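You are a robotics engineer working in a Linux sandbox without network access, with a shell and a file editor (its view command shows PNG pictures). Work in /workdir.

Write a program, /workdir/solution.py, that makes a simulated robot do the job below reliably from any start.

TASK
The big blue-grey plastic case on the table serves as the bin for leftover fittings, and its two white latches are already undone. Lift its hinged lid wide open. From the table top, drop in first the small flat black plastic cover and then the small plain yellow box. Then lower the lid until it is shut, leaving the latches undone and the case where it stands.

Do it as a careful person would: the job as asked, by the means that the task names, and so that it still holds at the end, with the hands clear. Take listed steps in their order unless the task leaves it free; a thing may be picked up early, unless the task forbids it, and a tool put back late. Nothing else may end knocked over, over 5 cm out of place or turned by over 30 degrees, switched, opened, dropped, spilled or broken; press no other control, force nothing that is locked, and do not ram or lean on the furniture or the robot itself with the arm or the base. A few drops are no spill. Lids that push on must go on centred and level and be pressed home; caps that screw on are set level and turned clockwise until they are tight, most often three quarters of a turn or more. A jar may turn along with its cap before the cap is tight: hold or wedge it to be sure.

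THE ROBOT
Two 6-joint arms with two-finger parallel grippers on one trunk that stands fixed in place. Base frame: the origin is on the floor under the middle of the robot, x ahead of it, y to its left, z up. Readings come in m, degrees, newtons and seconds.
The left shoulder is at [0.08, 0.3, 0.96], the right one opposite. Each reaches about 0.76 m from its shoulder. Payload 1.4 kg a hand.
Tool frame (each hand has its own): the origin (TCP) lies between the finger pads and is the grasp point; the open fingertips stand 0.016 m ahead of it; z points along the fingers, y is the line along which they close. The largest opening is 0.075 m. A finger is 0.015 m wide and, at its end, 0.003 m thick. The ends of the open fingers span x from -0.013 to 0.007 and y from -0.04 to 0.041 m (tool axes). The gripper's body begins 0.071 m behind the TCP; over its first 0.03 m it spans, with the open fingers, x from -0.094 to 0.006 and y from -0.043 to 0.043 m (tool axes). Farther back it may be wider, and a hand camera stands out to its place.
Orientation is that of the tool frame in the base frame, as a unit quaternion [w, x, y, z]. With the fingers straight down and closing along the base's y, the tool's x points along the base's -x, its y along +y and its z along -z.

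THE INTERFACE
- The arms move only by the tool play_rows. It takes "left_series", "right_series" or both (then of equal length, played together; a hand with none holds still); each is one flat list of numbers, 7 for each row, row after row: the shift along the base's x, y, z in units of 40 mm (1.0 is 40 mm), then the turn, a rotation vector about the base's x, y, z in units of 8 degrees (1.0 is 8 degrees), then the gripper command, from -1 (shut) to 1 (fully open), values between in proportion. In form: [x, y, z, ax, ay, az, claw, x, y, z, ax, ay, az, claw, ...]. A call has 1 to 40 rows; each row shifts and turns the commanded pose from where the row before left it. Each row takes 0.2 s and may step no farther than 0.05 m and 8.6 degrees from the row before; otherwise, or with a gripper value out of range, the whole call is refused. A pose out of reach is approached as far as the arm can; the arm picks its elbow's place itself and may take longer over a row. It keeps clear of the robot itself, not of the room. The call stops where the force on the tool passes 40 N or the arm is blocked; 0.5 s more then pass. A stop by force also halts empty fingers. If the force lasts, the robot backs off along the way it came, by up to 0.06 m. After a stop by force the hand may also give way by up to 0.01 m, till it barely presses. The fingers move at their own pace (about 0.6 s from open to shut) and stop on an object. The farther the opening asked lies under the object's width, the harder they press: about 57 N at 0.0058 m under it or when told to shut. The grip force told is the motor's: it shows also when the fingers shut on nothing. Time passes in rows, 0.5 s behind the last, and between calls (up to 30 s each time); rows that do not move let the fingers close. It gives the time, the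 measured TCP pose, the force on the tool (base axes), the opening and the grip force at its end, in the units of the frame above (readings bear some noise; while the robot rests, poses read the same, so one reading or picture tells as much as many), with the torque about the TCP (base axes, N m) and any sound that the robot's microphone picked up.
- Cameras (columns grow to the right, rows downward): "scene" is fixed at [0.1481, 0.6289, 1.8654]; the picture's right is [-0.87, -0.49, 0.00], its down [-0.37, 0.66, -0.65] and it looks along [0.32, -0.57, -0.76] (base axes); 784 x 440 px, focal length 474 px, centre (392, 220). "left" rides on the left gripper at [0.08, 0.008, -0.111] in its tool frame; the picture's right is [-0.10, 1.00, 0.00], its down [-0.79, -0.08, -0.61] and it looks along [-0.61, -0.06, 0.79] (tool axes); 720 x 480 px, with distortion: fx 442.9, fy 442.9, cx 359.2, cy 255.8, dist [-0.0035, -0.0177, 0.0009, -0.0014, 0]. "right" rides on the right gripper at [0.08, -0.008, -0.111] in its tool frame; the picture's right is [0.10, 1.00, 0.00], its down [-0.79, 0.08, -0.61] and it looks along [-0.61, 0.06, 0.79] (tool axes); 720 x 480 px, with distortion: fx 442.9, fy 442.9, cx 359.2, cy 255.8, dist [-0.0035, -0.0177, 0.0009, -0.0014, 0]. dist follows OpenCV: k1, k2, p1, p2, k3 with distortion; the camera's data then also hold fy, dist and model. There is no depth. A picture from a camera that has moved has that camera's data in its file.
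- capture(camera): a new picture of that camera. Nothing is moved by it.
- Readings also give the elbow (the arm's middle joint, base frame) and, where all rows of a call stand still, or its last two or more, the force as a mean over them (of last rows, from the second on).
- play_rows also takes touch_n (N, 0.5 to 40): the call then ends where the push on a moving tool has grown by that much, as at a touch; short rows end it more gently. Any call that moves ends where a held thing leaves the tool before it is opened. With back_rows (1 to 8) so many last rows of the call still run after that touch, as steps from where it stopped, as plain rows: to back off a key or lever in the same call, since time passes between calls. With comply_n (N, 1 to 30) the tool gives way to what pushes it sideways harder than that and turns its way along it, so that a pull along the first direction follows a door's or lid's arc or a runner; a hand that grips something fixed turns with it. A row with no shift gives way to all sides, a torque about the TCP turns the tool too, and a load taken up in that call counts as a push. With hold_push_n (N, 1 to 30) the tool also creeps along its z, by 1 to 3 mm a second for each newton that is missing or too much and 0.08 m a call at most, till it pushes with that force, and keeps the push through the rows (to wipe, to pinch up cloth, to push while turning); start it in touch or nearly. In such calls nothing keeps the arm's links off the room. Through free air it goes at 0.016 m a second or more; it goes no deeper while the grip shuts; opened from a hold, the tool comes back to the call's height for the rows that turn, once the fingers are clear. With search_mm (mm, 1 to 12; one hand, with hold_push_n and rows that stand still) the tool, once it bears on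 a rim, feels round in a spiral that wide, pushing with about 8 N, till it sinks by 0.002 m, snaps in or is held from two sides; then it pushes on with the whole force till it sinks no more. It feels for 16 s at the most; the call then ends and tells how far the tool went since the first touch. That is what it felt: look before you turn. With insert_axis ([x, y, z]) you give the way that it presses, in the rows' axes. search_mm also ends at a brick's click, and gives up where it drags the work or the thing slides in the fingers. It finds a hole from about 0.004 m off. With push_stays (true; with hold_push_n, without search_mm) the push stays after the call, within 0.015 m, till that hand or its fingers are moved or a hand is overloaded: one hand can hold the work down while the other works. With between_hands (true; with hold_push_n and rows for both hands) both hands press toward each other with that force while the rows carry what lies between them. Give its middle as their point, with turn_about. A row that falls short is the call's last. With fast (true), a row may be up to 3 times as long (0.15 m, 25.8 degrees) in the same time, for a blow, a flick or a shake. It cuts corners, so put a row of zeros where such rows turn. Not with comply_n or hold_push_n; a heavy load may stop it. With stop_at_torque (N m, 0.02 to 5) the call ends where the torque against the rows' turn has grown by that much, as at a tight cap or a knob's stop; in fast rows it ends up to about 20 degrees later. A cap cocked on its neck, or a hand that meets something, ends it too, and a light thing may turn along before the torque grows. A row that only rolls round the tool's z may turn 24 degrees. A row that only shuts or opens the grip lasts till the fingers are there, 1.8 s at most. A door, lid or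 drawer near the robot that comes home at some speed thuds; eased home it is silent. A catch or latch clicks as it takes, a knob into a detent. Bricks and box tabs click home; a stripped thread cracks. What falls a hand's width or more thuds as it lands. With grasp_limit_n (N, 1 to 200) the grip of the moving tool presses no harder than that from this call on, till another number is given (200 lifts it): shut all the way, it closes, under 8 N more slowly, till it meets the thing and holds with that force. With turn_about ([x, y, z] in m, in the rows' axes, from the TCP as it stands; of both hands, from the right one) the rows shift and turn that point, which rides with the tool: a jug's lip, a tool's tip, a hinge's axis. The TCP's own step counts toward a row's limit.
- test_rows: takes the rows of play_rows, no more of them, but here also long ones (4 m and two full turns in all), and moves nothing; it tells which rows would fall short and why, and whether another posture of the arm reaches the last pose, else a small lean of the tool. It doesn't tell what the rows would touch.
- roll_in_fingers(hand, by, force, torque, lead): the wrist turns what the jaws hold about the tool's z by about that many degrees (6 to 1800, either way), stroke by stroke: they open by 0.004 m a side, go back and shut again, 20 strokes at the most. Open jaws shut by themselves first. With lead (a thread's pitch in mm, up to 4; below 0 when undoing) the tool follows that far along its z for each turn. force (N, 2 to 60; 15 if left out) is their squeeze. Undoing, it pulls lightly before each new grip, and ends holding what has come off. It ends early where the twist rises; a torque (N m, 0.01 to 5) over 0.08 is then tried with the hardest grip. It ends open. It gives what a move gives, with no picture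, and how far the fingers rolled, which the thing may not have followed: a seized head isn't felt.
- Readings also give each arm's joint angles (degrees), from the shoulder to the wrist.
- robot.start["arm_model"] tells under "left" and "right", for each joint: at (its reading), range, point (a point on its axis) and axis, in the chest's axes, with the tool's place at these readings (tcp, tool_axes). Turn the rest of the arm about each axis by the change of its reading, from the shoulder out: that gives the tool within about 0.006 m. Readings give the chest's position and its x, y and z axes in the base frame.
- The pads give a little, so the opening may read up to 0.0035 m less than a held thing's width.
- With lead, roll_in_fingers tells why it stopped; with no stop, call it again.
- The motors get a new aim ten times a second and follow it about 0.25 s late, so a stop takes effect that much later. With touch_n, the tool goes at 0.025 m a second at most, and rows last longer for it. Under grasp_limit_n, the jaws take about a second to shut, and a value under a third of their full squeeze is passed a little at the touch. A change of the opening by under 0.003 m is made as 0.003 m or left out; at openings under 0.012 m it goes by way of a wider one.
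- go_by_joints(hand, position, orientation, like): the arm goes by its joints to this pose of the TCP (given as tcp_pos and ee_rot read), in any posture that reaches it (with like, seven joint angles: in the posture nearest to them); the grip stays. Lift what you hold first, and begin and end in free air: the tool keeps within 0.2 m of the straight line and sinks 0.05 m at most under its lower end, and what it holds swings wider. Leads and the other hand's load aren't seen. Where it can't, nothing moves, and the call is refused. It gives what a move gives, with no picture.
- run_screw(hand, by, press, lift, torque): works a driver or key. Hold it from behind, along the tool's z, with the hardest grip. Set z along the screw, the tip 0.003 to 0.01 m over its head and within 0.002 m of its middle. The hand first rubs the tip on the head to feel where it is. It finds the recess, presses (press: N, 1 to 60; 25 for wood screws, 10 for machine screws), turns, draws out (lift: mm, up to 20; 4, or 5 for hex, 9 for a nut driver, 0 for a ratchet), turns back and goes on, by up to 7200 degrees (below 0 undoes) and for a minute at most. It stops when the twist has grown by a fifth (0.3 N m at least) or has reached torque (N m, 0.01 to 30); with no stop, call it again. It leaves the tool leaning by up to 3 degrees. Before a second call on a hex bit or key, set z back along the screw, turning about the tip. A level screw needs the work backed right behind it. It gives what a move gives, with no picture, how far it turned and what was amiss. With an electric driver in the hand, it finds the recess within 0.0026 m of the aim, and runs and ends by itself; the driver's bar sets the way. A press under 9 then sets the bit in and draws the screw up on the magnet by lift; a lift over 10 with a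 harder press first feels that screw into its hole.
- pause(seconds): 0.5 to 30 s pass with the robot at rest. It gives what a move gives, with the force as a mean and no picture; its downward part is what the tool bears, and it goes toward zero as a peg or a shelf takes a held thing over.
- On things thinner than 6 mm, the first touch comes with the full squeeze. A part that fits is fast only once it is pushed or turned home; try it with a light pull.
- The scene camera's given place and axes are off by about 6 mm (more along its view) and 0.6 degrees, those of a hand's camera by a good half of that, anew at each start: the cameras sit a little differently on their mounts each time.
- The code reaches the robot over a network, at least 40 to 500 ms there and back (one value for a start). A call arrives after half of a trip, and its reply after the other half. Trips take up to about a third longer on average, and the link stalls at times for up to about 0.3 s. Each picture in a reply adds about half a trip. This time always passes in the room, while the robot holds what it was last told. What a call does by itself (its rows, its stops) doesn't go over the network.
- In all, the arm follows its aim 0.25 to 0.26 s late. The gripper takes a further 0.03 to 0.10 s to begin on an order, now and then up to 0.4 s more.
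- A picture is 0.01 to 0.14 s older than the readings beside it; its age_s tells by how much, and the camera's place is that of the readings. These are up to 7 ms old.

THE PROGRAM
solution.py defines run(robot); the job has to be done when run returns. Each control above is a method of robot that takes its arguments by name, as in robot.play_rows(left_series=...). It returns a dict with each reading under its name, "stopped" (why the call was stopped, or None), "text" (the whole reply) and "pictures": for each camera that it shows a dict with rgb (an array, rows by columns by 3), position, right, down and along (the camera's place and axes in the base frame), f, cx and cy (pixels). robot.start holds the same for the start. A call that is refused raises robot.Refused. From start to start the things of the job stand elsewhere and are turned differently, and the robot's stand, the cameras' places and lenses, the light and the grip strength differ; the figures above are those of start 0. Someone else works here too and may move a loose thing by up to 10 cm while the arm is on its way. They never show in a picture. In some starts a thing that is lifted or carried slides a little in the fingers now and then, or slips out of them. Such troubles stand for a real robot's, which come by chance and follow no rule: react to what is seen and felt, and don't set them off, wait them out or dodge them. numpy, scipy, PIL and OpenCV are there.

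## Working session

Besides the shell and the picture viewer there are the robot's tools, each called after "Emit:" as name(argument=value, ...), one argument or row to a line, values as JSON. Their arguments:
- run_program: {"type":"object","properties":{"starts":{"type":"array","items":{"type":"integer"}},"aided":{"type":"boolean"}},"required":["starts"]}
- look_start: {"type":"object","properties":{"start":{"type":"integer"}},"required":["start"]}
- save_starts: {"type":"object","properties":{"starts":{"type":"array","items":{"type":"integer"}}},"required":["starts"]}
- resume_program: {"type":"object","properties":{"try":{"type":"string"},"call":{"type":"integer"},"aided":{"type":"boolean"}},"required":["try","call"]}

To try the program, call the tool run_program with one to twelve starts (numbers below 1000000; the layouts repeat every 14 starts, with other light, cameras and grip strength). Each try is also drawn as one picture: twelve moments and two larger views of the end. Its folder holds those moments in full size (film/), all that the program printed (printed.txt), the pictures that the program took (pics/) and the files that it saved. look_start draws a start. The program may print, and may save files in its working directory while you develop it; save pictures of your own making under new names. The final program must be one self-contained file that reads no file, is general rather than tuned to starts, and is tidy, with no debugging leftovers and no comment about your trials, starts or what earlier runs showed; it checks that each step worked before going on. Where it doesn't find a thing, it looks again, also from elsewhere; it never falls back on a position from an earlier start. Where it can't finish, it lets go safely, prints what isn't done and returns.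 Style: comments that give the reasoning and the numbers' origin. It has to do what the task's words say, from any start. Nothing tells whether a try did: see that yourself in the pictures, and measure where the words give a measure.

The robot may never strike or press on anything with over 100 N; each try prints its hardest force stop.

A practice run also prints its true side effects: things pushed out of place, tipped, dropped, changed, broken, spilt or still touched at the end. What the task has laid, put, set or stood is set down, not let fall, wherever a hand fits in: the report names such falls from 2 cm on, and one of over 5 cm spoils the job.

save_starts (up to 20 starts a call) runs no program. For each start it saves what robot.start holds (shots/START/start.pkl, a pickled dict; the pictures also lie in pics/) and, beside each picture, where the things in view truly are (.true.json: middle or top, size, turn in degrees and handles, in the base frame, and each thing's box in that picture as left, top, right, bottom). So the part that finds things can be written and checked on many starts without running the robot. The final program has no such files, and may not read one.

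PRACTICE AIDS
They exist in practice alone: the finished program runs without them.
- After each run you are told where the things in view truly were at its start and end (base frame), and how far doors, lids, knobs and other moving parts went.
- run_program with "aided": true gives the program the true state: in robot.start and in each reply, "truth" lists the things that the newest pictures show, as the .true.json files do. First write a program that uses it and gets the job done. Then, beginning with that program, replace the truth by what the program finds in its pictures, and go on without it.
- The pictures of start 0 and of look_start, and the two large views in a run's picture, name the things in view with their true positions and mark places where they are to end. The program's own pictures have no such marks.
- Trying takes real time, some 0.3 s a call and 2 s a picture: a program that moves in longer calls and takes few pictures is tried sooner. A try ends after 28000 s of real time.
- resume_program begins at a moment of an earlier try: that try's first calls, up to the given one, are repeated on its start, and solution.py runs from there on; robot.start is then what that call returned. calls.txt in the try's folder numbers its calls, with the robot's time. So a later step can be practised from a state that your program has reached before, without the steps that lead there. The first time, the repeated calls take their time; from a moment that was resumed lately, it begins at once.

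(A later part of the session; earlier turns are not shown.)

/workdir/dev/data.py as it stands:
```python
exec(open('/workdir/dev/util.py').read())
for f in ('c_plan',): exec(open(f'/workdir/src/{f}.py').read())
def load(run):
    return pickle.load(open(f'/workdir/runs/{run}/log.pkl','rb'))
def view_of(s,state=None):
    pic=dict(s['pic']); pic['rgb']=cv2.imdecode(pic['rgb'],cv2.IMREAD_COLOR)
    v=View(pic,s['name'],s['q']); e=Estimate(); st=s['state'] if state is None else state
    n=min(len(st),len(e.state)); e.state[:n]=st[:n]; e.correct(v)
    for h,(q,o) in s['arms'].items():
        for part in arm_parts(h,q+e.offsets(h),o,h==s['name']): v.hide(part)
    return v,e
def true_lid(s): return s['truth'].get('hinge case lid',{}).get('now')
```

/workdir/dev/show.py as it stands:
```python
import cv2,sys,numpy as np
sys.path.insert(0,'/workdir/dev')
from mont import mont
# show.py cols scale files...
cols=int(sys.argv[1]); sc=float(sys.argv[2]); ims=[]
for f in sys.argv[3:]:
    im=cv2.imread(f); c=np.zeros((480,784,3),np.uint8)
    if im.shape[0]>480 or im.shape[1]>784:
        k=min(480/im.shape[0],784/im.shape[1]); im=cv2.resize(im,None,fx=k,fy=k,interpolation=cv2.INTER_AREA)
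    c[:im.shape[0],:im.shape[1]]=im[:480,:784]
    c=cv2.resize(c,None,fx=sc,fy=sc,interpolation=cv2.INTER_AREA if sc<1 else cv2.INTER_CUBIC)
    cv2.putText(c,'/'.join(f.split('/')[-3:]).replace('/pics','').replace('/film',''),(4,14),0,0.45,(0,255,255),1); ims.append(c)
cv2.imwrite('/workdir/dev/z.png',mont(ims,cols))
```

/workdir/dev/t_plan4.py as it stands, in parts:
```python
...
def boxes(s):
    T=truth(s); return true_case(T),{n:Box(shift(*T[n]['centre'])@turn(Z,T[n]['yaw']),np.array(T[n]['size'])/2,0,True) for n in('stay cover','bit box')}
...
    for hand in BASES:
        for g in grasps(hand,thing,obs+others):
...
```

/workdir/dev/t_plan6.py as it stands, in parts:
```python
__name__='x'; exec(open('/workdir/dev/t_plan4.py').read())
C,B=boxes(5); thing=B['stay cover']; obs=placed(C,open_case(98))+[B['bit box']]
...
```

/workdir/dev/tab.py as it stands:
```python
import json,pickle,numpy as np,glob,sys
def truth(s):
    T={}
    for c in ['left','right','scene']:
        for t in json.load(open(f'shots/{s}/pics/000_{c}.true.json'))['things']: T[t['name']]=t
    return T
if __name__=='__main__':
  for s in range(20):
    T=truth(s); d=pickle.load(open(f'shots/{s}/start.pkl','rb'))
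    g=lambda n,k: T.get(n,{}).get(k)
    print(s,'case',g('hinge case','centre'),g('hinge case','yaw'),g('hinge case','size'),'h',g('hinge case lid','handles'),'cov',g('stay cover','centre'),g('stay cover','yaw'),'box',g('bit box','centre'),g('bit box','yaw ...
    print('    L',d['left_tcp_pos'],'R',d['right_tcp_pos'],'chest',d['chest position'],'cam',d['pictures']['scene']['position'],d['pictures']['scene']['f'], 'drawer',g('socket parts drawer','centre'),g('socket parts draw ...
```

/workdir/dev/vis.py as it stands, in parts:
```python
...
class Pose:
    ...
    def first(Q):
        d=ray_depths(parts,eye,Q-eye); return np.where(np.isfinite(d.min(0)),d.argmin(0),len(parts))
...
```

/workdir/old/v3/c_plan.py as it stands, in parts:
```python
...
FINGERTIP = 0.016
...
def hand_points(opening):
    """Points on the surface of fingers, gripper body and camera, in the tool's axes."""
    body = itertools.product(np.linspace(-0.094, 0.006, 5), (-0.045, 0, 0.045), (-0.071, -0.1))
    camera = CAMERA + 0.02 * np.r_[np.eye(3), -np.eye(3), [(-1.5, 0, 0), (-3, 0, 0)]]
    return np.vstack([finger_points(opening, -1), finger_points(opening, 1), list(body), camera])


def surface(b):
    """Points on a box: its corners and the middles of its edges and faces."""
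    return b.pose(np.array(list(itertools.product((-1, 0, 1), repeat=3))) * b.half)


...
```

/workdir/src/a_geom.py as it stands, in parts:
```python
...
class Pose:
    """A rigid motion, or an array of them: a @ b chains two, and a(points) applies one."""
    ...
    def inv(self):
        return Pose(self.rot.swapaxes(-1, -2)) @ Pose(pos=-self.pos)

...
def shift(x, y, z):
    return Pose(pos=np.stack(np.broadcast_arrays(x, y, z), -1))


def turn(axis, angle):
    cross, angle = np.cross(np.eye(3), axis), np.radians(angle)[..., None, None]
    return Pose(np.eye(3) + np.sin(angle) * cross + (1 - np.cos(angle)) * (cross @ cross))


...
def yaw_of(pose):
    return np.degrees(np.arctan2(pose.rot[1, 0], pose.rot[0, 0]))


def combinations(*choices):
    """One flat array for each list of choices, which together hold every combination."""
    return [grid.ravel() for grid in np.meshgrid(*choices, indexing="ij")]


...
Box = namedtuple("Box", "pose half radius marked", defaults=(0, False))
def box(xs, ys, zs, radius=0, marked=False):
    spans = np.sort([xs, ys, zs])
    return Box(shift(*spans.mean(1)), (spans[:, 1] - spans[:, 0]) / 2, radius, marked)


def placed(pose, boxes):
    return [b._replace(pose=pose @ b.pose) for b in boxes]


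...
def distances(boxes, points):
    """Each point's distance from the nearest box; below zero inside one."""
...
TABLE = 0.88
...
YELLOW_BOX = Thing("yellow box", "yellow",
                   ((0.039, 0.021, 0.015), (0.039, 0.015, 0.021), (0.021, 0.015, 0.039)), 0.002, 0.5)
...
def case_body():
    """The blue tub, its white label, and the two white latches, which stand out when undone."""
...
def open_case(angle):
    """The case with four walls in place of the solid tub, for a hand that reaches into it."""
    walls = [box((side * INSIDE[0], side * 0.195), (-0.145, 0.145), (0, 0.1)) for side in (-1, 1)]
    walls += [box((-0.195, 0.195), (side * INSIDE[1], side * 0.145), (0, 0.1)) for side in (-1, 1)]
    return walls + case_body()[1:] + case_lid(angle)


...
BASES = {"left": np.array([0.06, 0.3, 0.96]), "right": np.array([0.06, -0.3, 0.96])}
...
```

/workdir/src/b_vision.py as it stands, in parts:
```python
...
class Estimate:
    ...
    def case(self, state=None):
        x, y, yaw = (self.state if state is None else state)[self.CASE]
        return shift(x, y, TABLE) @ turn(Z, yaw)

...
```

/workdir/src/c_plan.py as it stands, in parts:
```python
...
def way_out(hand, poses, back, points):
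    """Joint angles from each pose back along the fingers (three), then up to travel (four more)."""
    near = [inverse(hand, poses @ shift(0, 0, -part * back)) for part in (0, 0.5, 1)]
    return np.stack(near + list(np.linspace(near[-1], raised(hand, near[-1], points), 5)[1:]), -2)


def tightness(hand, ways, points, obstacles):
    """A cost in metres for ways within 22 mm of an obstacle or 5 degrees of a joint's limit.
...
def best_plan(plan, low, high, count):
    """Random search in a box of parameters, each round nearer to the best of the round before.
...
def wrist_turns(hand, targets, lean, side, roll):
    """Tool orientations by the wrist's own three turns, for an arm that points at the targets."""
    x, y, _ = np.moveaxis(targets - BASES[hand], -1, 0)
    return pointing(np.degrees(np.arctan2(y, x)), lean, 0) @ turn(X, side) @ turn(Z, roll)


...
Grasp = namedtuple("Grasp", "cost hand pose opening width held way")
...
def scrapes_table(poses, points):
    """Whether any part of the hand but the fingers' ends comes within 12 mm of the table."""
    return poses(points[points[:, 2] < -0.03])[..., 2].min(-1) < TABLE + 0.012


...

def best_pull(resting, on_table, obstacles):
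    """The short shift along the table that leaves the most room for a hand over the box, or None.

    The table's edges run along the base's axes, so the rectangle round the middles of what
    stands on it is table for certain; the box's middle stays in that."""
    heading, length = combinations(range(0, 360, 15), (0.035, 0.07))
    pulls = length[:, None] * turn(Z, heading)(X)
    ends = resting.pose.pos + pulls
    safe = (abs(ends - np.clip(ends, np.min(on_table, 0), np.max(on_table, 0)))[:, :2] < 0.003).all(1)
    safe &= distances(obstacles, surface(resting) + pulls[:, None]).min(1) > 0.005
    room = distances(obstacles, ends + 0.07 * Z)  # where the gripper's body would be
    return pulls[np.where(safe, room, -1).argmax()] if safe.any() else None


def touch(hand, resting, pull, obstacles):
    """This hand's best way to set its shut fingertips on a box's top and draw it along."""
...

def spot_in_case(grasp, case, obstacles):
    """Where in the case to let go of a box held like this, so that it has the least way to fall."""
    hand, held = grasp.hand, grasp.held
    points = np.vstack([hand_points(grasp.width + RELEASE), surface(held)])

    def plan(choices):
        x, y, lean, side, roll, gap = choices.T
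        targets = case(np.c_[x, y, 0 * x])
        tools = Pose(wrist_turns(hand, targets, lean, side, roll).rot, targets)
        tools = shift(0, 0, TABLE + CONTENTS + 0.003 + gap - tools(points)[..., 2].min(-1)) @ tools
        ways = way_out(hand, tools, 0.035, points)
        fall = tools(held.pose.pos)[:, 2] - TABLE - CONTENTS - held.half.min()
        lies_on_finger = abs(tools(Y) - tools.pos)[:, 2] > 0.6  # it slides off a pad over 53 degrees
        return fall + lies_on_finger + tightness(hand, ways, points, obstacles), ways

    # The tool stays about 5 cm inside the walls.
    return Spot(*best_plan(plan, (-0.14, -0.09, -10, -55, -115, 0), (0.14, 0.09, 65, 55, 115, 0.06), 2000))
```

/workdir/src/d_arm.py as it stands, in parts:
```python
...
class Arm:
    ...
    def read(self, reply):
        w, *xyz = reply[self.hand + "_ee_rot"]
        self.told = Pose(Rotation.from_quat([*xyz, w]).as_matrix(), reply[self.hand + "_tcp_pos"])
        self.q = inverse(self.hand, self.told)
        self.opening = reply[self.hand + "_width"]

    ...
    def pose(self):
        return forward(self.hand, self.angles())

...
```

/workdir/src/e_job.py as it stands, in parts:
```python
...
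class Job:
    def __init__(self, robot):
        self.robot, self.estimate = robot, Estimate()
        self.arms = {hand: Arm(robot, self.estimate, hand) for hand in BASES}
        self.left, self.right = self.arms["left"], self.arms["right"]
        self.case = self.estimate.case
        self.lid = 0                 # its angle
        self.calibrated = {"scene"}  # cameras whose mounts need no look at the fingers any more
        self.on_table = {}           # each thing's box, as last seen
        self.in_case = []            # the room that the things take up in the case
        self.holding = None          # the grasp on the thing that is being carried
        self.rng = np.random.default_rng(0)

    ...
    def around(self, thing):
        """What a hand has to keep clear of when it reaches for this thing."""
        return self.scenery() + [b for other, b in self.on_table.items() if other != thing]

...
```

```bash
                self.press_lid()
            self.measure_lid()
            if self.lid < HANDOVER:  # a narrow gap only shows from near
                self.survey(self.right, NEARLY_SHUT)
                self.park(self.right)
            if self.lid == 0:
                return
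        raise Trouble("the lid does not shut")

    # ---- the two things

    def find(self, thing, near=None):
        """Note where the thing rests on the table; False if it is nowhere to be seen.

        Something of its colour on the floor can pass for it in one view, but not at the same
        place from a second side. So each sighting gets up to three more looks."""
        places = [self.case()((x, y, 0.02)) for x, y in SEARCH]
        for place in places if near is None else [near, *places]:
            earlier, eye = None, None
            for _ in range(4):
                view = self.look_at(place, unlike=eye)
                if view is None:
                    break
                self.sees_case(view)
                seen = spot_thing(view, thing, placed(self.case(), case_body() + case_lid(self.lid)))
                if seen is None:
                    break
                if earlier and same_place(earlier.box, seen.box) and max(earlier.score, seen.score) > SURE:
                    self.on_table[thing] = max(earlier, seen, key=lambda each: each.score).box
                    return True
                earlier, eye, place = seen, view.pose.pos, seen.box.pose.pos
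        self.on_table.pop(thing, None)
        return False

    def choose_grasp(self, thing):
        """The easiest grasp and its spot in the case, or two Nones if there is no such pair."""
        plans = [(grasp, spot_in_case(grasp, self.case(), self.scenery() + self.in_case))
                 for hand in BASES for grasp in grasps(hand, self.on_table[thing], self.around(thing))]
        return min((plan for plan in plans if plan[1].cost < 1),
                   key=lambda plan: plan[0].cost + plan[1].cost, default=(None, None))

    def reach(self, thing, grasp):
        """Bring the fingers to the thing. Returns the pose there, or None if it has been moved.

        A last look from just before it takes out the errors that the arm has in this posture."""
        arm, resting = self.take_turn(grasp.hand), self.on_table[thing]
        arm.grip = grasp.opening
        self.go(arm, grasp.way[-1])
        arm.swing(grasp.way[-2:1:-1], 3)
        seen = examine(self.picture(arm.hand), thing, resting, 0.01)
        if seen.score < LIKELY or not same_place(resting, seen.box):
            arm.swing(grasp.way[3:], 3)
            return None
        goal = seen.box.pose @ resting.pose.inv() @ grasp.pose
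        short = goal @ shift(0, 0, -0.008)  # the lag is mended before the fingertips near the table
        arm.slide(goal @ shift(0, 0, -0.025), pace=0.015)
        arm.slide(short, pace=0.01)
        arm.settle(short, 0.002)
        arm.settle(goal)
        return goal

    def pull_clear(self, thing):
        """Drag a flat thing out from what hems it in, under the shut fingertips; False if it can't be."""
        resting, obstacles = self.on_table[thing], self.around(thing)
        pull = best_pull(resting, [self.case().pos] + [b.pose.pos for b in self.on_table.values()], obstacles)
        if pull is None or resting.half[2] > resting.half[0]:  # a tall thing would tip
            return False
        plan = min((touch(hand, resting, pull, obstacles) for hand in BASES), key=lambda plan: plan.cost)
        if plan.cost > 1:
            return False
        arm, goal = self.arms[plan.hand], self.reach(thing, plan)
        if goal is not None:
            pressing = shift(0, 0, -0.015) @ goal  # about 5 N on the soft arm
            arm.slide(pressing, pace=0.005)
            arm.follow(inverse(arm.hand, straight(pressing, shift(*pull) @ pressing)), pace=0.005)
            self.lift(arm, hand_points(0), obstacles)
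        return True

    def grips_something(self, arm):
        """Shut the fingers: both things are thicker than 8 mm every way."""
        arm.set_grip(0, grasp_limit_n=SQUEEZE)
        return arm.opening > 0.008

    def release(self, grasp):
        arm = self.arms[grasp.hand]
        arm.set_grip(grasp.width + RELEASE)
        self.holding = None
        self.lift(arm, hand_points(arm.grip), self.scenery())

    def carry(self, thing, grasp, spot):
        """Take the thing from between the fingers into the case, and let go of it there.

        Returns whether it was held all the way, and where it last was."""
        arm, load = self.arms[grasp.hand], surface(grasp.held)
        held = self.grips_something(arm) and abs(arm.opening - grasp.width) < 0.007  # across, not askew
        if held:
            self.holding = grasp
            try:
                self.lift(arm, np.r_[hand_points(grasp.width), load], self.around(thing))
                self.go(arm, spot.way[-1], [load], step=3, pace=0.025)
                arm.swing(spot.way[-2::-1], 2, pace=0.015)
            except Stopped:  # a slip stops the move, too
                if self.grips_something(arm):
                    raise
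            held = self.grips_something(arm)
        last_place = (arm.pose() @ grasp.held.pose).pos
        self.release(grasp)
        if held and self.grips_something(arm):
            self.holding = grasp
            raise Trouble(f"the {thing.name} stays in the fingers")
        return held, last_place

    def stow(self, thing):
        """Get the thing from the table into the case, whatever happens to it on the way."""
        place = self.on_table[thing].pose.pos if thing in self.on_table else None
        over_case, pulls = False, 0
        for _ in range(10):
            if not self.find(thing, place):
                if over_case:  # it slipped above the case and lies nowhere round it
                    break
                raise Trouble(f"the {thing.name} is not to be seen")
            place, over_case = self.on_table[thing].pose.pos, False
            grasp, spot = self.choose_grasp(thing)
            # A grasp that costs over 0.04 is both tight and skew.
            if (grasp is None or grasp.cost > 0.04) and pulls < 3 and self.pull_clear(thing):
                pulls += 1
            elif grasp is None:
                raise Trouble(f"no hand can get round the {thing.name}")
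            elif self.reach(thing, grasp) is not None:
                delivered, place = self.carry(thing, grasp, spot)
                if delivered:
                    break
                over_case = (abs(self.case().inv()(place)[:2]) < INSIDE + 0.03).all()
                place[2] = TABLE + 0.02
        else:
            raise Trouble(f"the {thing.name} could not be held")
        self.on_table.pop(thing, None)
        self.in_case.append(Box(shift(*place[:2], TABLE + CONTENTS), np.array([0.035, 0.035, 0.02])))

    def stow_cover(self):
        self.find(YELLOW_BOX)  # so as not to knock it over
        self.stow(COVER)

    # ---- when a step fails

    def put_back(self):
        """Set a thing that is still held down where it was taken from."""
        if grasp := self.holding:
            arm, load = self.arms[grasp.hand], surface(grasp.held)
            self.lift(arm, np.r_[hand_points(grasp.width), load], self.scenery())
            self.go(arm, grasp.way[-1], [load], step=3, pace=0.025)
            arm.swing(grasp.way[-2::-1], 2, pace=0.01)
            self.release(grasp)

    def leave_lid(self):
        """Take a lid that rests on a hand to where it stays by itself: wide open, or shut."""
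        caged, hooked = self.angle_at(self.left, cage), self.angle_at(self.right, hook)
        if caged is None:
            if hooked is not None:
                self.lower_by_tab(hooked)
            return
        if hooked is not None:
            self.unhook(hooked, min(hooked, caged - 6))
        self.lid = caged
        self.swing_open()

    def rise(self):
        for arm in self.arms.values():
            self.lift(arm, hand_points(arm.opening), self.scenery())

    def let_go(self):
        """Leave everything at rest and take the hands away, as far as each part of that can be done."""
        for part in (self.put_back, self.leave_lid, self.rise, self.measure_lid):
            with suppress(Trouble, self.robot.Refused):
                part()

    def manage(self, step):
        """Do a step, a second time if it fails; False, with the hands clear, if it fails again."""
        for _ in range(2):
            try:
                step()
                return True
            except (Trouble, self.robot.Refused) as trouble:
                print(f"Trouble: {trouble}.")
                self.let_go()
        return False


def run(robot):
    job = Job(robot)
    steps = [("find the case", job.find_case),
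             ("open the lid", job.open_lid),
             ("put in the black cover", job.stow_cover),
             ("put in the yellow box", partial(job.stow, YELLOW_BOX)),
             ("shut the lid", job.shut_lid)]
    while steps and job.manage(steps[0][1]):
        steps.pop(0)
    if steps:
        print("Not done:", "; ".join(name for name, _ in steps))
    else:
        print("Done: the cover and the box are in the case, and its lid is shut.")
E
cat > dev/devhooks.py <<'E'


# ======== development wrappers
import pickle, os, json, traceback
np.set_printoptions(precision=1,suppress=True,linewidth=170)
SHOTS=[]; TRUTH={}; LAST={}
FORCE=json.load(open('/workdir/dev/force.json'))
_log=open('log.txt','w')
def note(*a): print(*a,file=_log,flush=True)
def mm(d): return np.r_[d[:3]*1e3,d[3:]]
def lidnow(): return TRUTH.get('hinge case lid',{}).get('now')
class Spy:
    def __init__(s,r): s._r=r; s.calls=0
    def __getattr__(s,n):
        f=getattr(s._r,n)
        if n not in('capture','play_rows','pause'): return f
        def g(**k):
            rep=f(**k); LAST['reply']=rep; s.calls+=1
            for t in rep.get('truth') or []: TRUTH[t['name']]=t
            if n=='play_rows':
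                LAST['force']=np.array(rep[('left' if 'left_series' in k else 'right')+'_wrist_force'])
                if rep['stopped'] or 'out of reach' in rep['text']: note('STOP',s.calls,rep['stopped'],'|',[l for l in rep['text'].split('\n') if 'reach' in l or 'stopped' in l])
            return rep
        return g
def wrap(owner,name):
    def deco(f):
        old=getattr(owner,name) if owner else globals()[name]
        def new(*a,**k): return f(old,*a,**k)
        setattr(owner,name,new) if owner else globals().__setitem__(name,new)
    return deco
_cm=colour_maps
def colour_maps(rgb): LAST['rgb']=rgb; return _cm(rgb)
def paint(view,boxes,col):
    im=view.canvas; pts,px,_=projected_outline(view,partial(outline,boxes),Pose(),0.004)
    for uv in px[view.shows(px)]: cv2.circle(im,(int(round(uv[0])),int(round(uv[1]))),1,col,-1)
    cv2.imwrite(f'v{view.number:02d}.jpg',im)
@wrap(Job,'picture')
def _(old,job,name):
    view=old(job,name); pic=dict(LAST['reply']['pictures'][name]); pic['rgb']=cv2.imencode('.png',np.asarray(pic['rgb']))[1]
    SHOTS.append(dict(pic=pic,name=name,q=view.q,state=job.estimate.state.copy(),spread=job.estimate.spread.copy(),lid=job.lid,
        arms={h:(a.q,a.opening) for h,a in job.arms.items()},truth=dict(TRUTH),call=job.robot.calls))
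    im=LAST['rgb'][...,::-1].copy(); im[view.free==0]=im[view.free==0]//4*3+np.array([0,0,20],np.uint8)
    view.canvas,view.number=im,len(SHOTS); cv2.imwrite(f'v{view.number:02d}.jpg',im); LAST['job']=job
    return view
@wrap(None,'fit_outline')
def _(old,view,colour,*a,**k):
    f=old(view,colour,*a,**k); LAST.setdefault('fits',[]).append((colour,f.matches,round(float(f.share),2))); return f
@wrap(Job,'sees_case')
def _(old,job,view,lid_angles=None):
    LAST['fits']=[]
    if FORCE.get('blind')==view.name and len(SHOTS)<3 or FORCE.get('blind2') and len(SHOTS)<3: ok=False
    else: ok=old(job,view,lid_angles)
    b=max(LAST['fits'],key=lambda f:f[1]*f[2],default=('',0,0))
    note('LOOK',view.number,view.name,'seen',round(float(job.lid),1) if ok else None,'true',lidnow(),b[2],b[0],b[1])
    paint(view,placed(job.case(),case_body()+case_lid(job.lid)),(0,255,0) if ok else (0,0,255)); return ok
def _true(thing):
    t=TRUTH.get({'black':'stay cover','yellow':'bit box'}[thing.colour]); c=TRUTH.get('hinge case')
    if t and c: return (shift(*c['centre'][:2],TABLE)@turn(Z,c['yaw'])).inv()@shift(*t['centre'])@turn(Z,t['yaw']),t
    return None,None
def thing_error(thing,seen):
    b=seen.box; p,t=_true(thing); r=LAST['job'].case().inv()@b.pose
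    return (round(float(seen.score),2),round(b.half[2]*2e3),str(np.round(r.pos*1e3).astype(int)),round(yaw_of(r)))+(() if p is None else ('err',str(np.round((r.pos-p.pos)*1e3).astype(int)),round((yaw_of(r)-yaw_of(p)+90)%180-90),t['tilt']))
def true_in_case(thing):
    p,t=_true(thing); return p and (str(np.round(p.pos*1e3).astype(int)),round(yaw_of(p)),t['tilt'],t['foot_top_z'])
@wrap(None,'spot_thing')
def _(old,view,thing,scenery):
    LAST['spotting']=True; seen=old(view,thing,scenery); LAST['spotting']=False
    note('FIND',thing.colour,seen and thing_error(thing,seen))
    if seen: paint(view,[seen.box],(255,0,255))
    return seen
@wrap(None,'examine')
def _(old,view,thing,guess,doubt):
    seen=old(view,thing,guess,doubt)
    if not LAST.get('spotting'): note('PRE',view.number,mm(guess.pose.step_to(seen.box.pose))[[0,1,2,5]],thing_error(thing,seen)); paint(view,[seen.box],(255,0,255))
    return seen
@wrap(Job,'lead')
def _(old,job,arm,hold,start,end,pace):
    LAST['leads']=LAST.get('leads',0)+1
    if LAST['leads'] in FORCE.get('fail_lead',[]):
        old(job,arm,hold,start,(start+end)/2,pace); note('INJECTED in lead',hold.__name__,start,end); arm.aim=arm.aim; raise Stopped('injected')
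    old(job,arm,hold,start,end,pace); note('lead',LAST['leads'],arm.hand,hold.__name__,round(start,1),round(end,1),mm((job.case()@hold(end)).step_to(arm.pose())),LAST['force'])
@wrap(Job,'choose_grasp')
def _(old,job,thing):
    g,sp=old(job,thing); note('PLAN',g and (g.hand,round(g.cost*1e3),round(sp.cost*1e3),round(g.width*1e3))); return g,sp
@wrap(Job,'grips_something')
def _(old,job,arm):
    r=old(job,arm); note('grip',round(arm.opening*1e3,1),end='') if 0 else note('GRIP',round(arm.opening*1e3,1)); return r
@wrap(Job,'go')
def _(old,job,arm,goal,load=(),**k):
    old(job,arm,goal,load,**k)
    if len(load) and FORCE.get('fail_carry') and not LAST.get('failed_carry'): LAST['failed_carry']=True; note('INJECTED in carry'); raise Stopped('injected')
@wrap(Job,'carry')
def _(old,job,thing,grasp,spot):
    r=old(job,thing,grasp,spot); note('CARRY',r[0],np.round(job.case().inv()(r[1])*1e3)); return r
@wrap(Job,'pull_clear')
def _(old,job,thing):
    r=old(job,thing); note('PULL',r); return r
@wrap(Job,'let_go')
def _(old,job):
    note('LET GO',traceback.format_exc().split('\n')[-4:]); old(job)
@wrap(Job,'shut_lid')
def _(old,job):
    old(job)
    if FORCE.get('press'): job.press_lid(); job.measure_lid()
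_run=run
def run(robot):
    try: _run(Spy(robot))
    finally: pickle.dump(dict(shots=SHOTS),open('log.pkl','wb'))
E
cat > dev/mk.sh <<'E'
# mk.sh: development build;  mk.sh final: the clean program
cd /workdir
S="src/a_geom.py src/b_vision.py src/c_plan.py src/d_arm.py src/e_job.py"
if [ "$1" = final ]; then cat $S > solution.py; else cat $S dev/devhooks.py > solution.py; fi
python3 -c "import ast;ast.parse(open('solution.py').read())"
E
cat > dev/lg.sh <<'E'
# lg.sh run: short log
for d in /workdir/runs/$1*; do echo "== $(basename $d)"; grep -v "^lead" $d/log.txt | sed "s/np.True_/T/;s/np.False_/F/;s/'//g;s/  */ /g;s/\[ /[/g" | awk '/^LOOK/{printf "L%s%s:%s/%s(%s%s) ",$2,substr($3,1,1),$5,$7,$8,($9=="dark"?"D":""); l=1; next} /^GRIP/{printf "g%s ",$2; l=1; next} {l=0; print substr($0,1,170)} END{print ""}'; cat $d/printed.txt; done
E
sed -i 's/^def draw(view):/def corners(b): return surface(b)\ndef draw(view):/' dev/util.py
bash dev/mk.sh; python3 -m pyflakes solution.py 2>/dev/null | head; awk 'length>112{print FILENAME": "FNR": "length}' src/*; cat > dev/t_plan4.py <<'E'
exec(open('/workdir/dev/data.py').read())
from tab import truth
def boxes(s):
    T=truth(s); return true_case(T),{n:Box(shift(*T[n]['centre'])@turn(Z,T[n]['yaw']),np.array(T[n]['size'])/2,0,True) for n in('stay cover','bit box')}
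def best(C,thing,others):
    obs=placed(C,open_case(96)); P=[]
    for hand in BASES:
        for g in grasps(hand,thing,obs+others):
            sp=spot_in_case(g,C,obs)
            if sp.cost<1: P.append((g.cost+sp.cost,g,sp))
    return min(P,key=lambda p:p[0],default=None)
def report(C,thing,others):
    p=best(C,thing,others)
    if not p: return print('   NONE')
    c,g,sp=p; T=forward(g.hand,sp.way[0]); h=T@g.held.pose
    print('   ',g.hand,'cost',round(g.cost*1e3),round(sp.cost*1e3),'w',round(g.width*1e3),'lean',round(np.degrees(np.arccos(-g.pose.rot[2,2]))),'drop at',C.inv()(h.pos)*1e3,'tilt',round(np.degrees(np.arccos(h.rot[2,2]))),'yz',round(T.rot[2,1],2))
if __name__=='__main__':
  for s in range(14):
    C,B=boxes(s); print(s,end=''); report(C,B['stay cover'],[B['bit box']])
    if s in(0,1,3,10): report(C,B['bit box'],[])
E
time python3 dev/t_plan4.py
```

```text
0    left cost 15 3 w 40 lean 45 drop at [ 50.2 -12.   36.2] tilt 0 yz -0.01
    right cost 6 29 w 42 lean 19 drop at [57.5 -3.  69.3] tilt 60 yz 0.6
1    right cost 2 39 w 40 lean 4 drop at [ 14.2 -47.8  71.7] tilt 45 yz -0.11
    right cost 6 31 w 42 lean 18 drop at [  4.6 -36.3  70.8] tilt 37 yz -0.13
2    left cost 8 4 w 40 lean 23 drop at [-45.4  55.5  37. ] tilt 1 yz 0.02
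3    left cost 12 3 w 40 lean 38 drop at [ 18.2 -31.1  36.1] tilt 0 yz -0.0
    right cost 9 38 w 42 lean 28 drop at [-55.1 -35.7  78. ] tilt 32 yz -0.03
4    right cost 1 27 w 40 lean 0 drop at [-60.  -52.9  59.7] tilt 35 yz -0.35
5    left cost 82 3 w 40 lean 50 drop at [69.3 -3.  36.3] tilt 1 yz -0.05
6    left cost 13 3 w 40 lean 41 drop at [ 68.4 -44.6  36.1] tilt 0 yz 0.0
7    right cost 10 44 w 40 lean 3 drop at [ 11.4 -41.8  77.3] tilt 54 yz -0.39
8    left cost 22 3 w 40 lean 47 drop at [ 68.5 -51.5  36.2] tilt 0 yz -0.0
9    left cost 33 3 w 40 lean 49 drop at [41.1 -1.4 36.3] tilt 0 yz 0.01
10    left cost 17 3 w 40 lean 29 drop at [ 15.7 -18.2  36.3] tilt 0 yz -0.01
    left cost 30 22 w 42 lean 9 drop at [ 99.9 -13.9  61.7] tilt 57 yz 0.06
11    left cost 9 6 w 40 lean 24 drop at [-34.4  68.1  39. ] tilt 5 yz 0.09
12    left cost 11 3 w 40 lean 32 drop at [-7.1 -5.1 36.2] tilt 0 yz -0.01
13    right cost 4 22 w 40 lean 7 drop at [-111.   -24.3   51.7] tilt 32 yz 0.53
real	0m30.567s
user	0m58.504s
sys	0m1.741s
```

```bash
cd /workdir; sed -i 's/\[:, 2\] > 0.6  # it slides off a pad over 53 degrees/[:, 2] > 0.99/' src/c_plan.py; python3 dev/t_plan4.py; cp runs/010_start19/v26.jpg /tmp/a.jpg; python3 dev/show.py 3 0.6 runs/010_start19/v26.jpg runs/010_start2/v26.jpg runs/010_start1/v22.jpg
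```

```text
0    left cost 15 3 w 40 lean 45 drop at [ 50.2 -12.   36.2] tilt 0 yz -0.01
    right cost 10 17 w 42 lean 20 drop at [81.7 24.9 57.2] tilt 81 yz 0.34
1    right cost 2 33 w 40 lean 4 drop at [-113.7   61.    63.9] tilt 58 yz 0.85
    right cost 6 26 w 42 lean 18 drop at [-134.2   62.7   66.1] tilt 62 yz 0.88
2    left cost 8 4 w 40 lean 23 drop at [-17.  -57.4  36.8] tilt 2 yz -0.03
3    left cost 12 3 w 40 lean 38 drop at [ 18.2 -31.1  36.1] tilt 0 yz -0.0
    right cost 14 36 w 42 lean 21 drop at [-102.    15.    72.1] tilt 67 yz 0.77
4    right cost 1 20 w 40 lean 0 drop at [-88.9  40.4  53.3] tilt 42 yz 0.67
5    left cost 82 3 w 40 lean 50 drop at [69.3 -3.  36.3] tilt 1 yz -0.05
6    left cost 13 3 w 40 lean 41 drop at [ 68.4 -44.6  36.1] tilt 0 yz 0.0
7    right cost 10 31 w 40 lean 3 drop at [-112.8   57.4   63.8] tilt 55 yz 0.85
8    left cost 22 3 w 40 lean 47 drop at [ 68.5 -51.5  36.2] tilt 0 yz -0.0
9    right cost 9 23 w 40 lean 23 drop at [-37.   29.5  55.5] tilt 52 yz 0.79
10    left cost 17 3 w 40 lean 29 drop at [ 15.7 -18.2  36.3] tilt 0 yz -0.01
    right cost 7 34 w 42 lean 21 drop at [ -9.7 -35.7  73.8] tilt 37 yz -0.18
11    left cost 9 4 w 40 lean 24 drop at [-25.8  37.6  36.9] tilt 2 yz 0.05
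12    left cost 11 3 w 40 lean 32 drop at [-7.1 -5.1 36.2] tilt 0 yz -0.01
13    right cost 4 20 w 40 lean 7 drop at [-87.7  40.7  52.5] tilt 42 yz 0.67
```

View /workdir/dev/z.png

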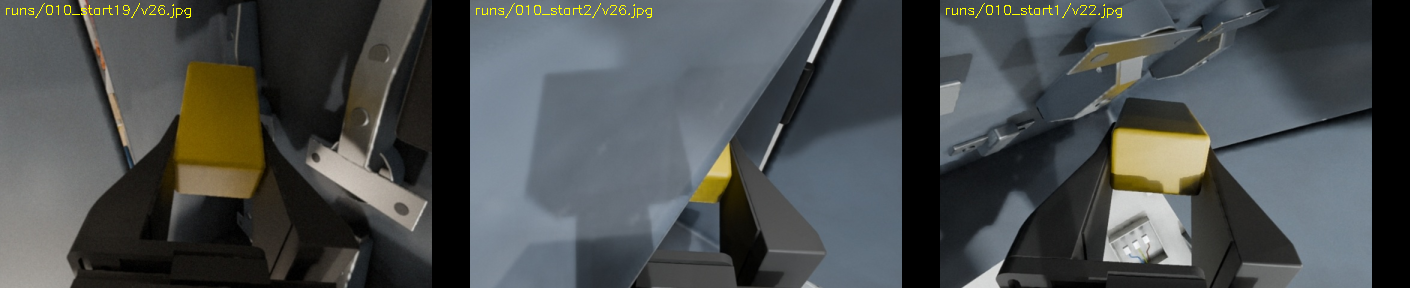

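```bash
cd /workdir; sed -i 's/\[:, 2\] > 0.99$/[:, 2] > 0.6  # it slides off a pad over 53 degrees/' src/c_plan.py; grep -n "lies_on_finger =" src/c_plan.py
cat > dev/t_disp.py <<'E'
exec(open('/workdir/dev/t_plan4.py').read().replace("__name__=='__main__'","False"))
from multiprocessing import Pool
mode=sys.argv[1]
def one(k):
    rng=np.random.default_rng(k); s=[0,1,3,10][k%4] if mode!='cover' else k%14
    C,B=boxes(s); obs=placed(C,open_case(96))
    name='stay cover' if mode=='cover' else 'bit box'; b=B[name]; others=[B['bit box']] if mode=='cover' else []
    half=b.half if mode!='lying' else np.array(YELLOW_BOX.rests[k//4%2])
    while True:
        d=rng.uniform(0.03,0.1)*turn(Z,rng.uniform(0,360))(X); p=b.pose.pos+d; p[2]=TABLE+half[2]
        t=Box(Pose(pos=p)@turn(Z,yaw_of(b.pose)+rng.uniform(-40,40)+(mode=='lying')*rng.uniform(0,180)),half)
        if p[0]>0.36 and p[1]>C.pos[1]-0.305 and distances(placed(C,case_body())+others,surface(t)).min()>0.004: break
    res=best(C,t,others); txt=f"{s} {np.round(C.inv()(p)*1e3)} yaw {round(yaw_of(C.inv()@t.pose))} h {half[2]*2e3} "
    for n in range(3):
        if res is not None and res[1].cost<=0.04: break
        pull=best_pull(t,[C.pos,t.pose.pos]+[o.pose.pos for o in others],obs+others)
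        txt+=f"cost {res and round(res[1].cost*1e3)} "
        if pull is None or t.half[2]>t.half[0]: txt+='nopull '; break
        c=min(touch(h,t,pull,obs+others).cost for h in BASES)
        if c>1: txt+='notouch '; break
        t=t._replace(pose=shift(*0.7*pull)@t.pose); txt+=f'pull {np.round(pull*1e3)} '; res=best(C,t,others)
    return (res[1].cost if res else 9), txt+f"-> {res and round(res[1].cost*1e3)}"
if __name__=='__main__':
    with Pool(2) as p: R=p.map(one,range(int(sys.argv[2])))
    print(mode,len(R),'none',sum(r[0]>1 for r in R),'pulls',sum('pull ' in r[1] for r in R))
    for r in sorted(R,reverse=True)[:12]: print(r[1])
E
export OMP_NUM_THREADS=1 OPENBLAS_NUM_THREADS=1; time python3 dev/t_disp.py up 80; time python3 dev/t_disp.py lying 60; time python3 dev/t_disp.py cover 84
```

```text
207:        lies_on_finger = abs(tools(Y) - tools.pos)[:, 2] > 0.6  # it slides off a pad over 53 degrees
up 80 none 0 pulls 5
10 [  -1. -173.   39.] yaw 172 h 78.0 cost 56 nopull -> 56
0 [ -46. -181.   39.] yaw -164 h 78.0 cost 55 nopull -> 55
10 [ -50. -182.   39.] yaw -137 h 78.0 cost 47 nopull -> 47
10 [ -44. -192.   39.] yaw -152 h 78.0 cost 43 nopull -> 43
0 [   5. -182.   39.] yaw -120 h 78.0 cost 43 nopull -> 43
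10 [ -90. -231.   39.] yaw -152 h 78.0 -> 39
0 [  12. -180.   39.] yaw -112 h 78.0 -> 34
10 [ -87. -247.   39.] yaw -142 h 78.0 -> 33
10 [   2. -173.   39.] yaw 174 h 78.0 -> 32
1 [ -20. -197.   39.] yaw -122 h 78.0 -> 30
3 [-100. -231.   39.] yaw 177 h 78.0 -> 29
3 [-137. -239.   39.] yaw -121 h 78.0 -> 28
lying 60 none 13 pulls 16
3 [-136. -197.   21.] yaw 21 h 42.0 cost None notouch -> None
3 [-114. -197.   21.] yaw -93 h 42.0 cost None notouch -> None
3 [ -89. -195.   15.] yaw -108 h 30.0 cost None pull [70.  0.  0.] cost None notouch -> None
10 [ -91. -194.   21.] yaw -37 h 42.0 cost None nopull -> None
10 [ -86. -189.   15.] yaw -156 h 30.0 cost None nopull -> None
10 [ -22. -209.   15.] yaw 10 h 30.0 cost 44 pull [35.  0.  0.] cost 60 pull [35.  0.  0.] cost None nopull -> None
1 [-120. -202.   15.] yaw -32 h 30.0 cost None nopull -> None
1 [ -98. -203.   15.] yaw -88 h 30.0 cost None pull [70.  0.  0.] cost None notouch -> None
1 [ -18. -207.   15.] yaw -106 h 30.0 cost 51 pull [68. 18.  0.] cost None notouch -> None
1 [  11. -213.   15.] yaw -8 h 30.0 cost 44 pull [35.  0.  0.] cost 68 pull [35.  0.  0.] cost None nopull -> None
0 [ -75. -195.   21.] yaw 17 h 42.0 cost None pull [35.  0.  0.] cost None nopull -> None
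0 [  33. -229.   15.] yaw -10 h 30.0 cost 41 pull [ 0. 35.  0.] cost 57 pull [34.  9.  0.] cost None nopull -> None
cover 84 none 6 pulls 27
9 [  48. -196.    8.] yaw -108 h 16.0 cost 45 pull [-30.  17.   0.] cost None pull [-35.   0.   0.] cost None pull [68. 18.  0.] -> None
6 [  46. -202.    8.] yaw -16 h 16.0 cost 69 pull [-25.  25.   0.] cost 79 pull [-25.  25.   0.] cost None pull [34. -9.  0.] -> None
5 [  41. -190.    8.] yaw -24 h 16.0 cost None pull [-34.   9.   0.] cost 72 pull [-25.  25.   0.] cost None nopull -> None
4 [ -22. -276.    8.] yaw -133 h 16.0 cost 46 pull [70.  0.  0.] cost 42 pull [25. 25.  0.] cost 40 pull [ 9. 34.  0.] -> None
3 [  23. -243.    8.] yaw -164 h 16.0 cost 50 pull [25. 25.  0.] cost 49 pull [ 0. 35.  0.] cost 80 pull [35.  0.  0.] -> None
10 [  39. -195.    8.] yaw -160 h 16.0 cost 58 pull [-25.  25.   0.] cost None nopull -> None
12 [  22. -252.    8.] yaw 14 h 16.0 cost 42 pull [25. 25.  0.] cost 57 pull [ 9. 34.  0.] cost 53 pull [35.  0.  0.] -> 66
6 [  32. -203.    8.] yaw 42 h 16.0 cost 60 nopull -> 60
6 [  90. -208.    8.] yaw -20 h 16.0 cost None pull [-70.   0.   0.] cost 55 pull [ 0. 35.  0.] cost 53 pull [-17.  30.   0.] -> 59
11 [   2. -270.    8.] yaw 44 h 16.0 cost 49 pull [35.  0.  0.] cost 45 pull [25. 25.  0.] cost 52 pull [ 9. 34.  0.] -> 56
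2 [ -48. -293.    8.] yaw 67 h 16.0 cost None pull [70.  0.  0.] cost 50 pull [61. 35.  0.] cost 69 pull [30. 17.  0.] -> 55
0 [ -47. -273.    8.] yaw 166 h 16.0 cost 46 nopull -> 46
real	1m33.403s
user	2m54.015s
sys	0m8.228s

real	0m52.012s
user	1m34.158s
sys	0m6.087s

real	1m39.335s
user	2m52.077s
sys	0m10.662s
```

```bash
cd /workdir; python3 - <<'E'
p='src/c_plan.py'; s=open(p).read()
old=s[s.index('def best_pull('):s.index('def spot_in_case(')]
new='''def pulls(resting, on_table, obstacles):
    """The short shifts along the table that give a hand more room over the box, the best first.

    The table's edges run along the base's axes, so the rectangle round places where something
    has stood is table for certain; the box's middle stays in that."""
    heading, length = combinations(range(0, 360, 15), (0.035, 0.07))
    shifts = length[:, None] * turn(Z, heading)(X)
    ends = resting.pose.pos + shifts
    safe = (abs(ends - np.clip(ends, np.min(on_table, 0), np.max(on_table, 0)))[:, :2] < 0.003).all(1)
    safe &= distances(obstacles, surface(resting) + shifts[:, None]).min(1) > 0.005
    body = 0.07 * Z  # where the gripper's body would be
    gain = distances(obstacles, ends + body) - distances(obstacles, resting.pose(body))
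    return [shifts[index] for index in (-gain).argsort() if safe[index] and gain[index] > 0.015]


def touch(hand, resting, pull, obstacles):
    """This hand's best way to set its shut fingertips on a box's top and draw it along."""
    points = hand_points(0)

    def plan(choices):
        lean, side, roll, along = choices.T
        tops = resting.pose(resting.half * Z + along[:, None] * X)
        poses = Pose(wrist_turns(hand, tops, lean, side, roll).rot, tops) @ shift(0, 0, -FINGERTIP)
        ways = [way_out(hand, shift(*part * pull) @ poses, 0.06, points) for part in (0, 0.5, 1)]
        cost = tightness(hand, np.concatenate(ways, 1), points, obstacles) + scrapes_table(poses, points)
        return cost + abs(choices) @ (0.0003, 0.0006, 0.0001, 0.6), poses, ways[0]

    along = resting.half[0] - 0.012
    cost, pose, way = best_plan(plan, (-10, -50, -110, -along), (65, 50, 110, along), 600)
    return Grasp(cost, hand, pose, 0, 0, None, way)


def best_drag(resting, on_table, obstacles):
    """The best shift that a hand can give a flat box and its way to do so, or two Nones."""
    if resting.half[2] < resting.half[0]:  # a tall box would tip
        for pull in pulls(resting, on_table, obstacles)[:6]:
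            plan = min((touch(hand, resting, pull, obstacles) for hand in BASES), key=lambda plan: plan.cost)
            if plan.cost < 1:
                return pull, plan
    return None, None


'''
open(p,'w').write(s.replace(old,new))
p='dev/t_disp.py'; s=open(p).read()
old=s[s.index("        pull=best_pull"):s.index("        t=t._replace")]
new='''        known=[t.pose.pos,*C([(a*0.165,c*0.115,0) for a in(-1,1) for c in(-1,1)]),B['bit box'].pose.pos]+([B['stay cover'].pose.pos] if len(sys.argv)<4 else [])
        pull,plan=best_drag(t,known,obs+others)
        txt+=f"cost {res and round(res[1].cost*1e3)} "
        if pull is None: txt+=f'nodrag({len(pulls(t,known,obs+others))}) '; break
'''
open(p,'w').write(s.replace(old,new))
E
export OMP_NUM_THREADS=1 OPENBLAS_NUM_THREADS=1; time python3 dev/t_disp.py lying 60; time python3 dev/t_disp.py cover 84; python3 dev/t_disp.py cover 84 x
```

```text
lying 60 none 0 pulls 18
3 [ -90. -254.   21.] yaw -80 h 42.0 cost 52 pull [ -0. -70.   0.] -> 40
1 [ -98. -219.   15.] yaw -46 h 30.0 -> 39
3 [ -89. -195.   15.] yaw -108 h 30.0 cost None pull [ 49. -49.   0.] -> 39
3 [   3. -200.   21.] yaw 29 h 42.0 -> 38
3 [-109. -252.   21.] yaw -166 h 42.0 -> 36
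1 [ -18. -207.   15.] yaw -106 h 30.0 cost 51 pull [-18. -68.   0.] -> 34
10 [ -87. -247.   15.] yaw -137 h 30.0 -> 33
3 [-137. -239.   15.] yaw 4 h 30.0 -> 33
0 [ -75. -195.   21.] yaw 17 h 42.0 cost None pull [ 35. -61.   0.] -> 31
3 [-114. -197.   21.] yaw -93 h 42.0 cost None pull [ -0. -70.   0.] -> 29
0 [  11. -205.   21.] yaw -155 h 42.0 -> 27
1 [  15. -198.   21.] yaw -136 h 42.0 -> 27
cover 84 none 1 pulls 26
5 [ 175. -216.    8.] yaw 40 h 16.0 cost None nodrag(0) -> None
5 [ 181. -241.    8.] yaw -18 h 16.0 cost None pull [35.  0.  0.] cost 61 nodrag(0) -> 61
3 [  74. -256.    8.] yaw -155 h 16.0 -> 39
10 [  32. -233.    8.] yaw -168 h 16.0 -> 38
6 [  32. -203.    8.] yaw 42 h 16.0 cost 60 pull [-18. -68.   0.] -> 38
13 [ -59. -286.    8.] yaw -144 h 16.0 -> 36
12 [  39. -225.    8.] yaw 14 h 16.0 -> 35
8 [  30. -251.    8.] yaw 12 h 16.0 -> 34
11 [  17. -279.    8.] yaw 5 h 16.0 -> 34
3 [ -29. -290.    8.] yaw 172 h 16.0 -> 34
7 [  31. -268.    8.] yaw 170 h 16.0 -> 33
5 [  41. -190.    8.] yaw -24 h 16.0 cost None pull [-35. -61.   0.] -> 32
cover 84 none 3 pulls 12
5 [ 175. -216.    8.] yaw 40 h 16.0 cost None nodrag(0) -> None
5 [  41. -190.    8.] yaw -24 h 16.0 cost None nodrag(0) -> None
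2 [ -48. -293.    8.] yaw 67 h 16.0 cost None nodrag(0) -> None
6 [  46. -202.    8.] yaw -16 h 16.0 cost 69 nodrag(0) -> 69
12 [   5. -271.    8.] yaw 27 h 16.0 cost 64 nodrag(0) -> 64
11 [ -30. -286.    8.] yaw 21 h 16.0 cost 62 nodrag(0) -> 62
5 [ 181. -241.    8.] yaw -18 h 16.0 cost None pull [35.  0.  0.] cost 61 nodrag(0) -> 61
6 [  32. -203.    8.] yaw 42 h 16.0 cost 60 nodrag(0) -> 60
10 [  39. -195.    8.] yaw -160 h 16.0 cost 58 nodrag(0) -> 58
6 [  90. -208.    8.] yaw -20 h 16.0 cost None pull [-70.   0.   0.] cost 55 nodrag(0) -> 55
12 [  21. -248.    8.] yaw -14 h 16.0 cost 52 nodrag(0) -> 52
3 [  23. -243.    8.] yaw -164 h 16.0 cost 50 nodrag(0) -> 50
real	1m9.992s
user	2m0.167s
sys	0m8.144s

real	1m24.400s
user	2m23.838s
sys	0m9.325s
```

```bash
cd /workdir; python3 - <<'E'
p='src/e_job.py'; s=open(p).read()
old=s[s.index('        resting, obstacles = self.on_table[thing], self.around(thing)\n        pull = best_pull'):s.index('        arm, goal = self.arms[plan.hand]')]
new='''        obstacles = self.around(thing)
        under_case = self.case()(surface(box((-0.165, 0.165), (-0.115, 0.115), (0, 0))))  # 3 cm may overhang
        pull, plan = best_drag(self.on_table[thing], np.r_[self.seen_at, under_case], obstacles)
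        if plan is None:
            return False
'''
s=s.replace(old,new)
s=s.replace('''        self.in_case = []            # the room''','''        self.seen_at = []            # every place on the table where one of them has been
        self.in_case = []            # the room''')
s=s.replace('''key=lambda each: each.score).box
''','''key=lambda each: each.score).box
                    self.seen_at.append(self.on_table[thing].pose.pos)
''')
open(p,'w').write(s)
E
echo '{}' > dev/force.json; bash dev/mk.sh
```

```text
(no output)
```

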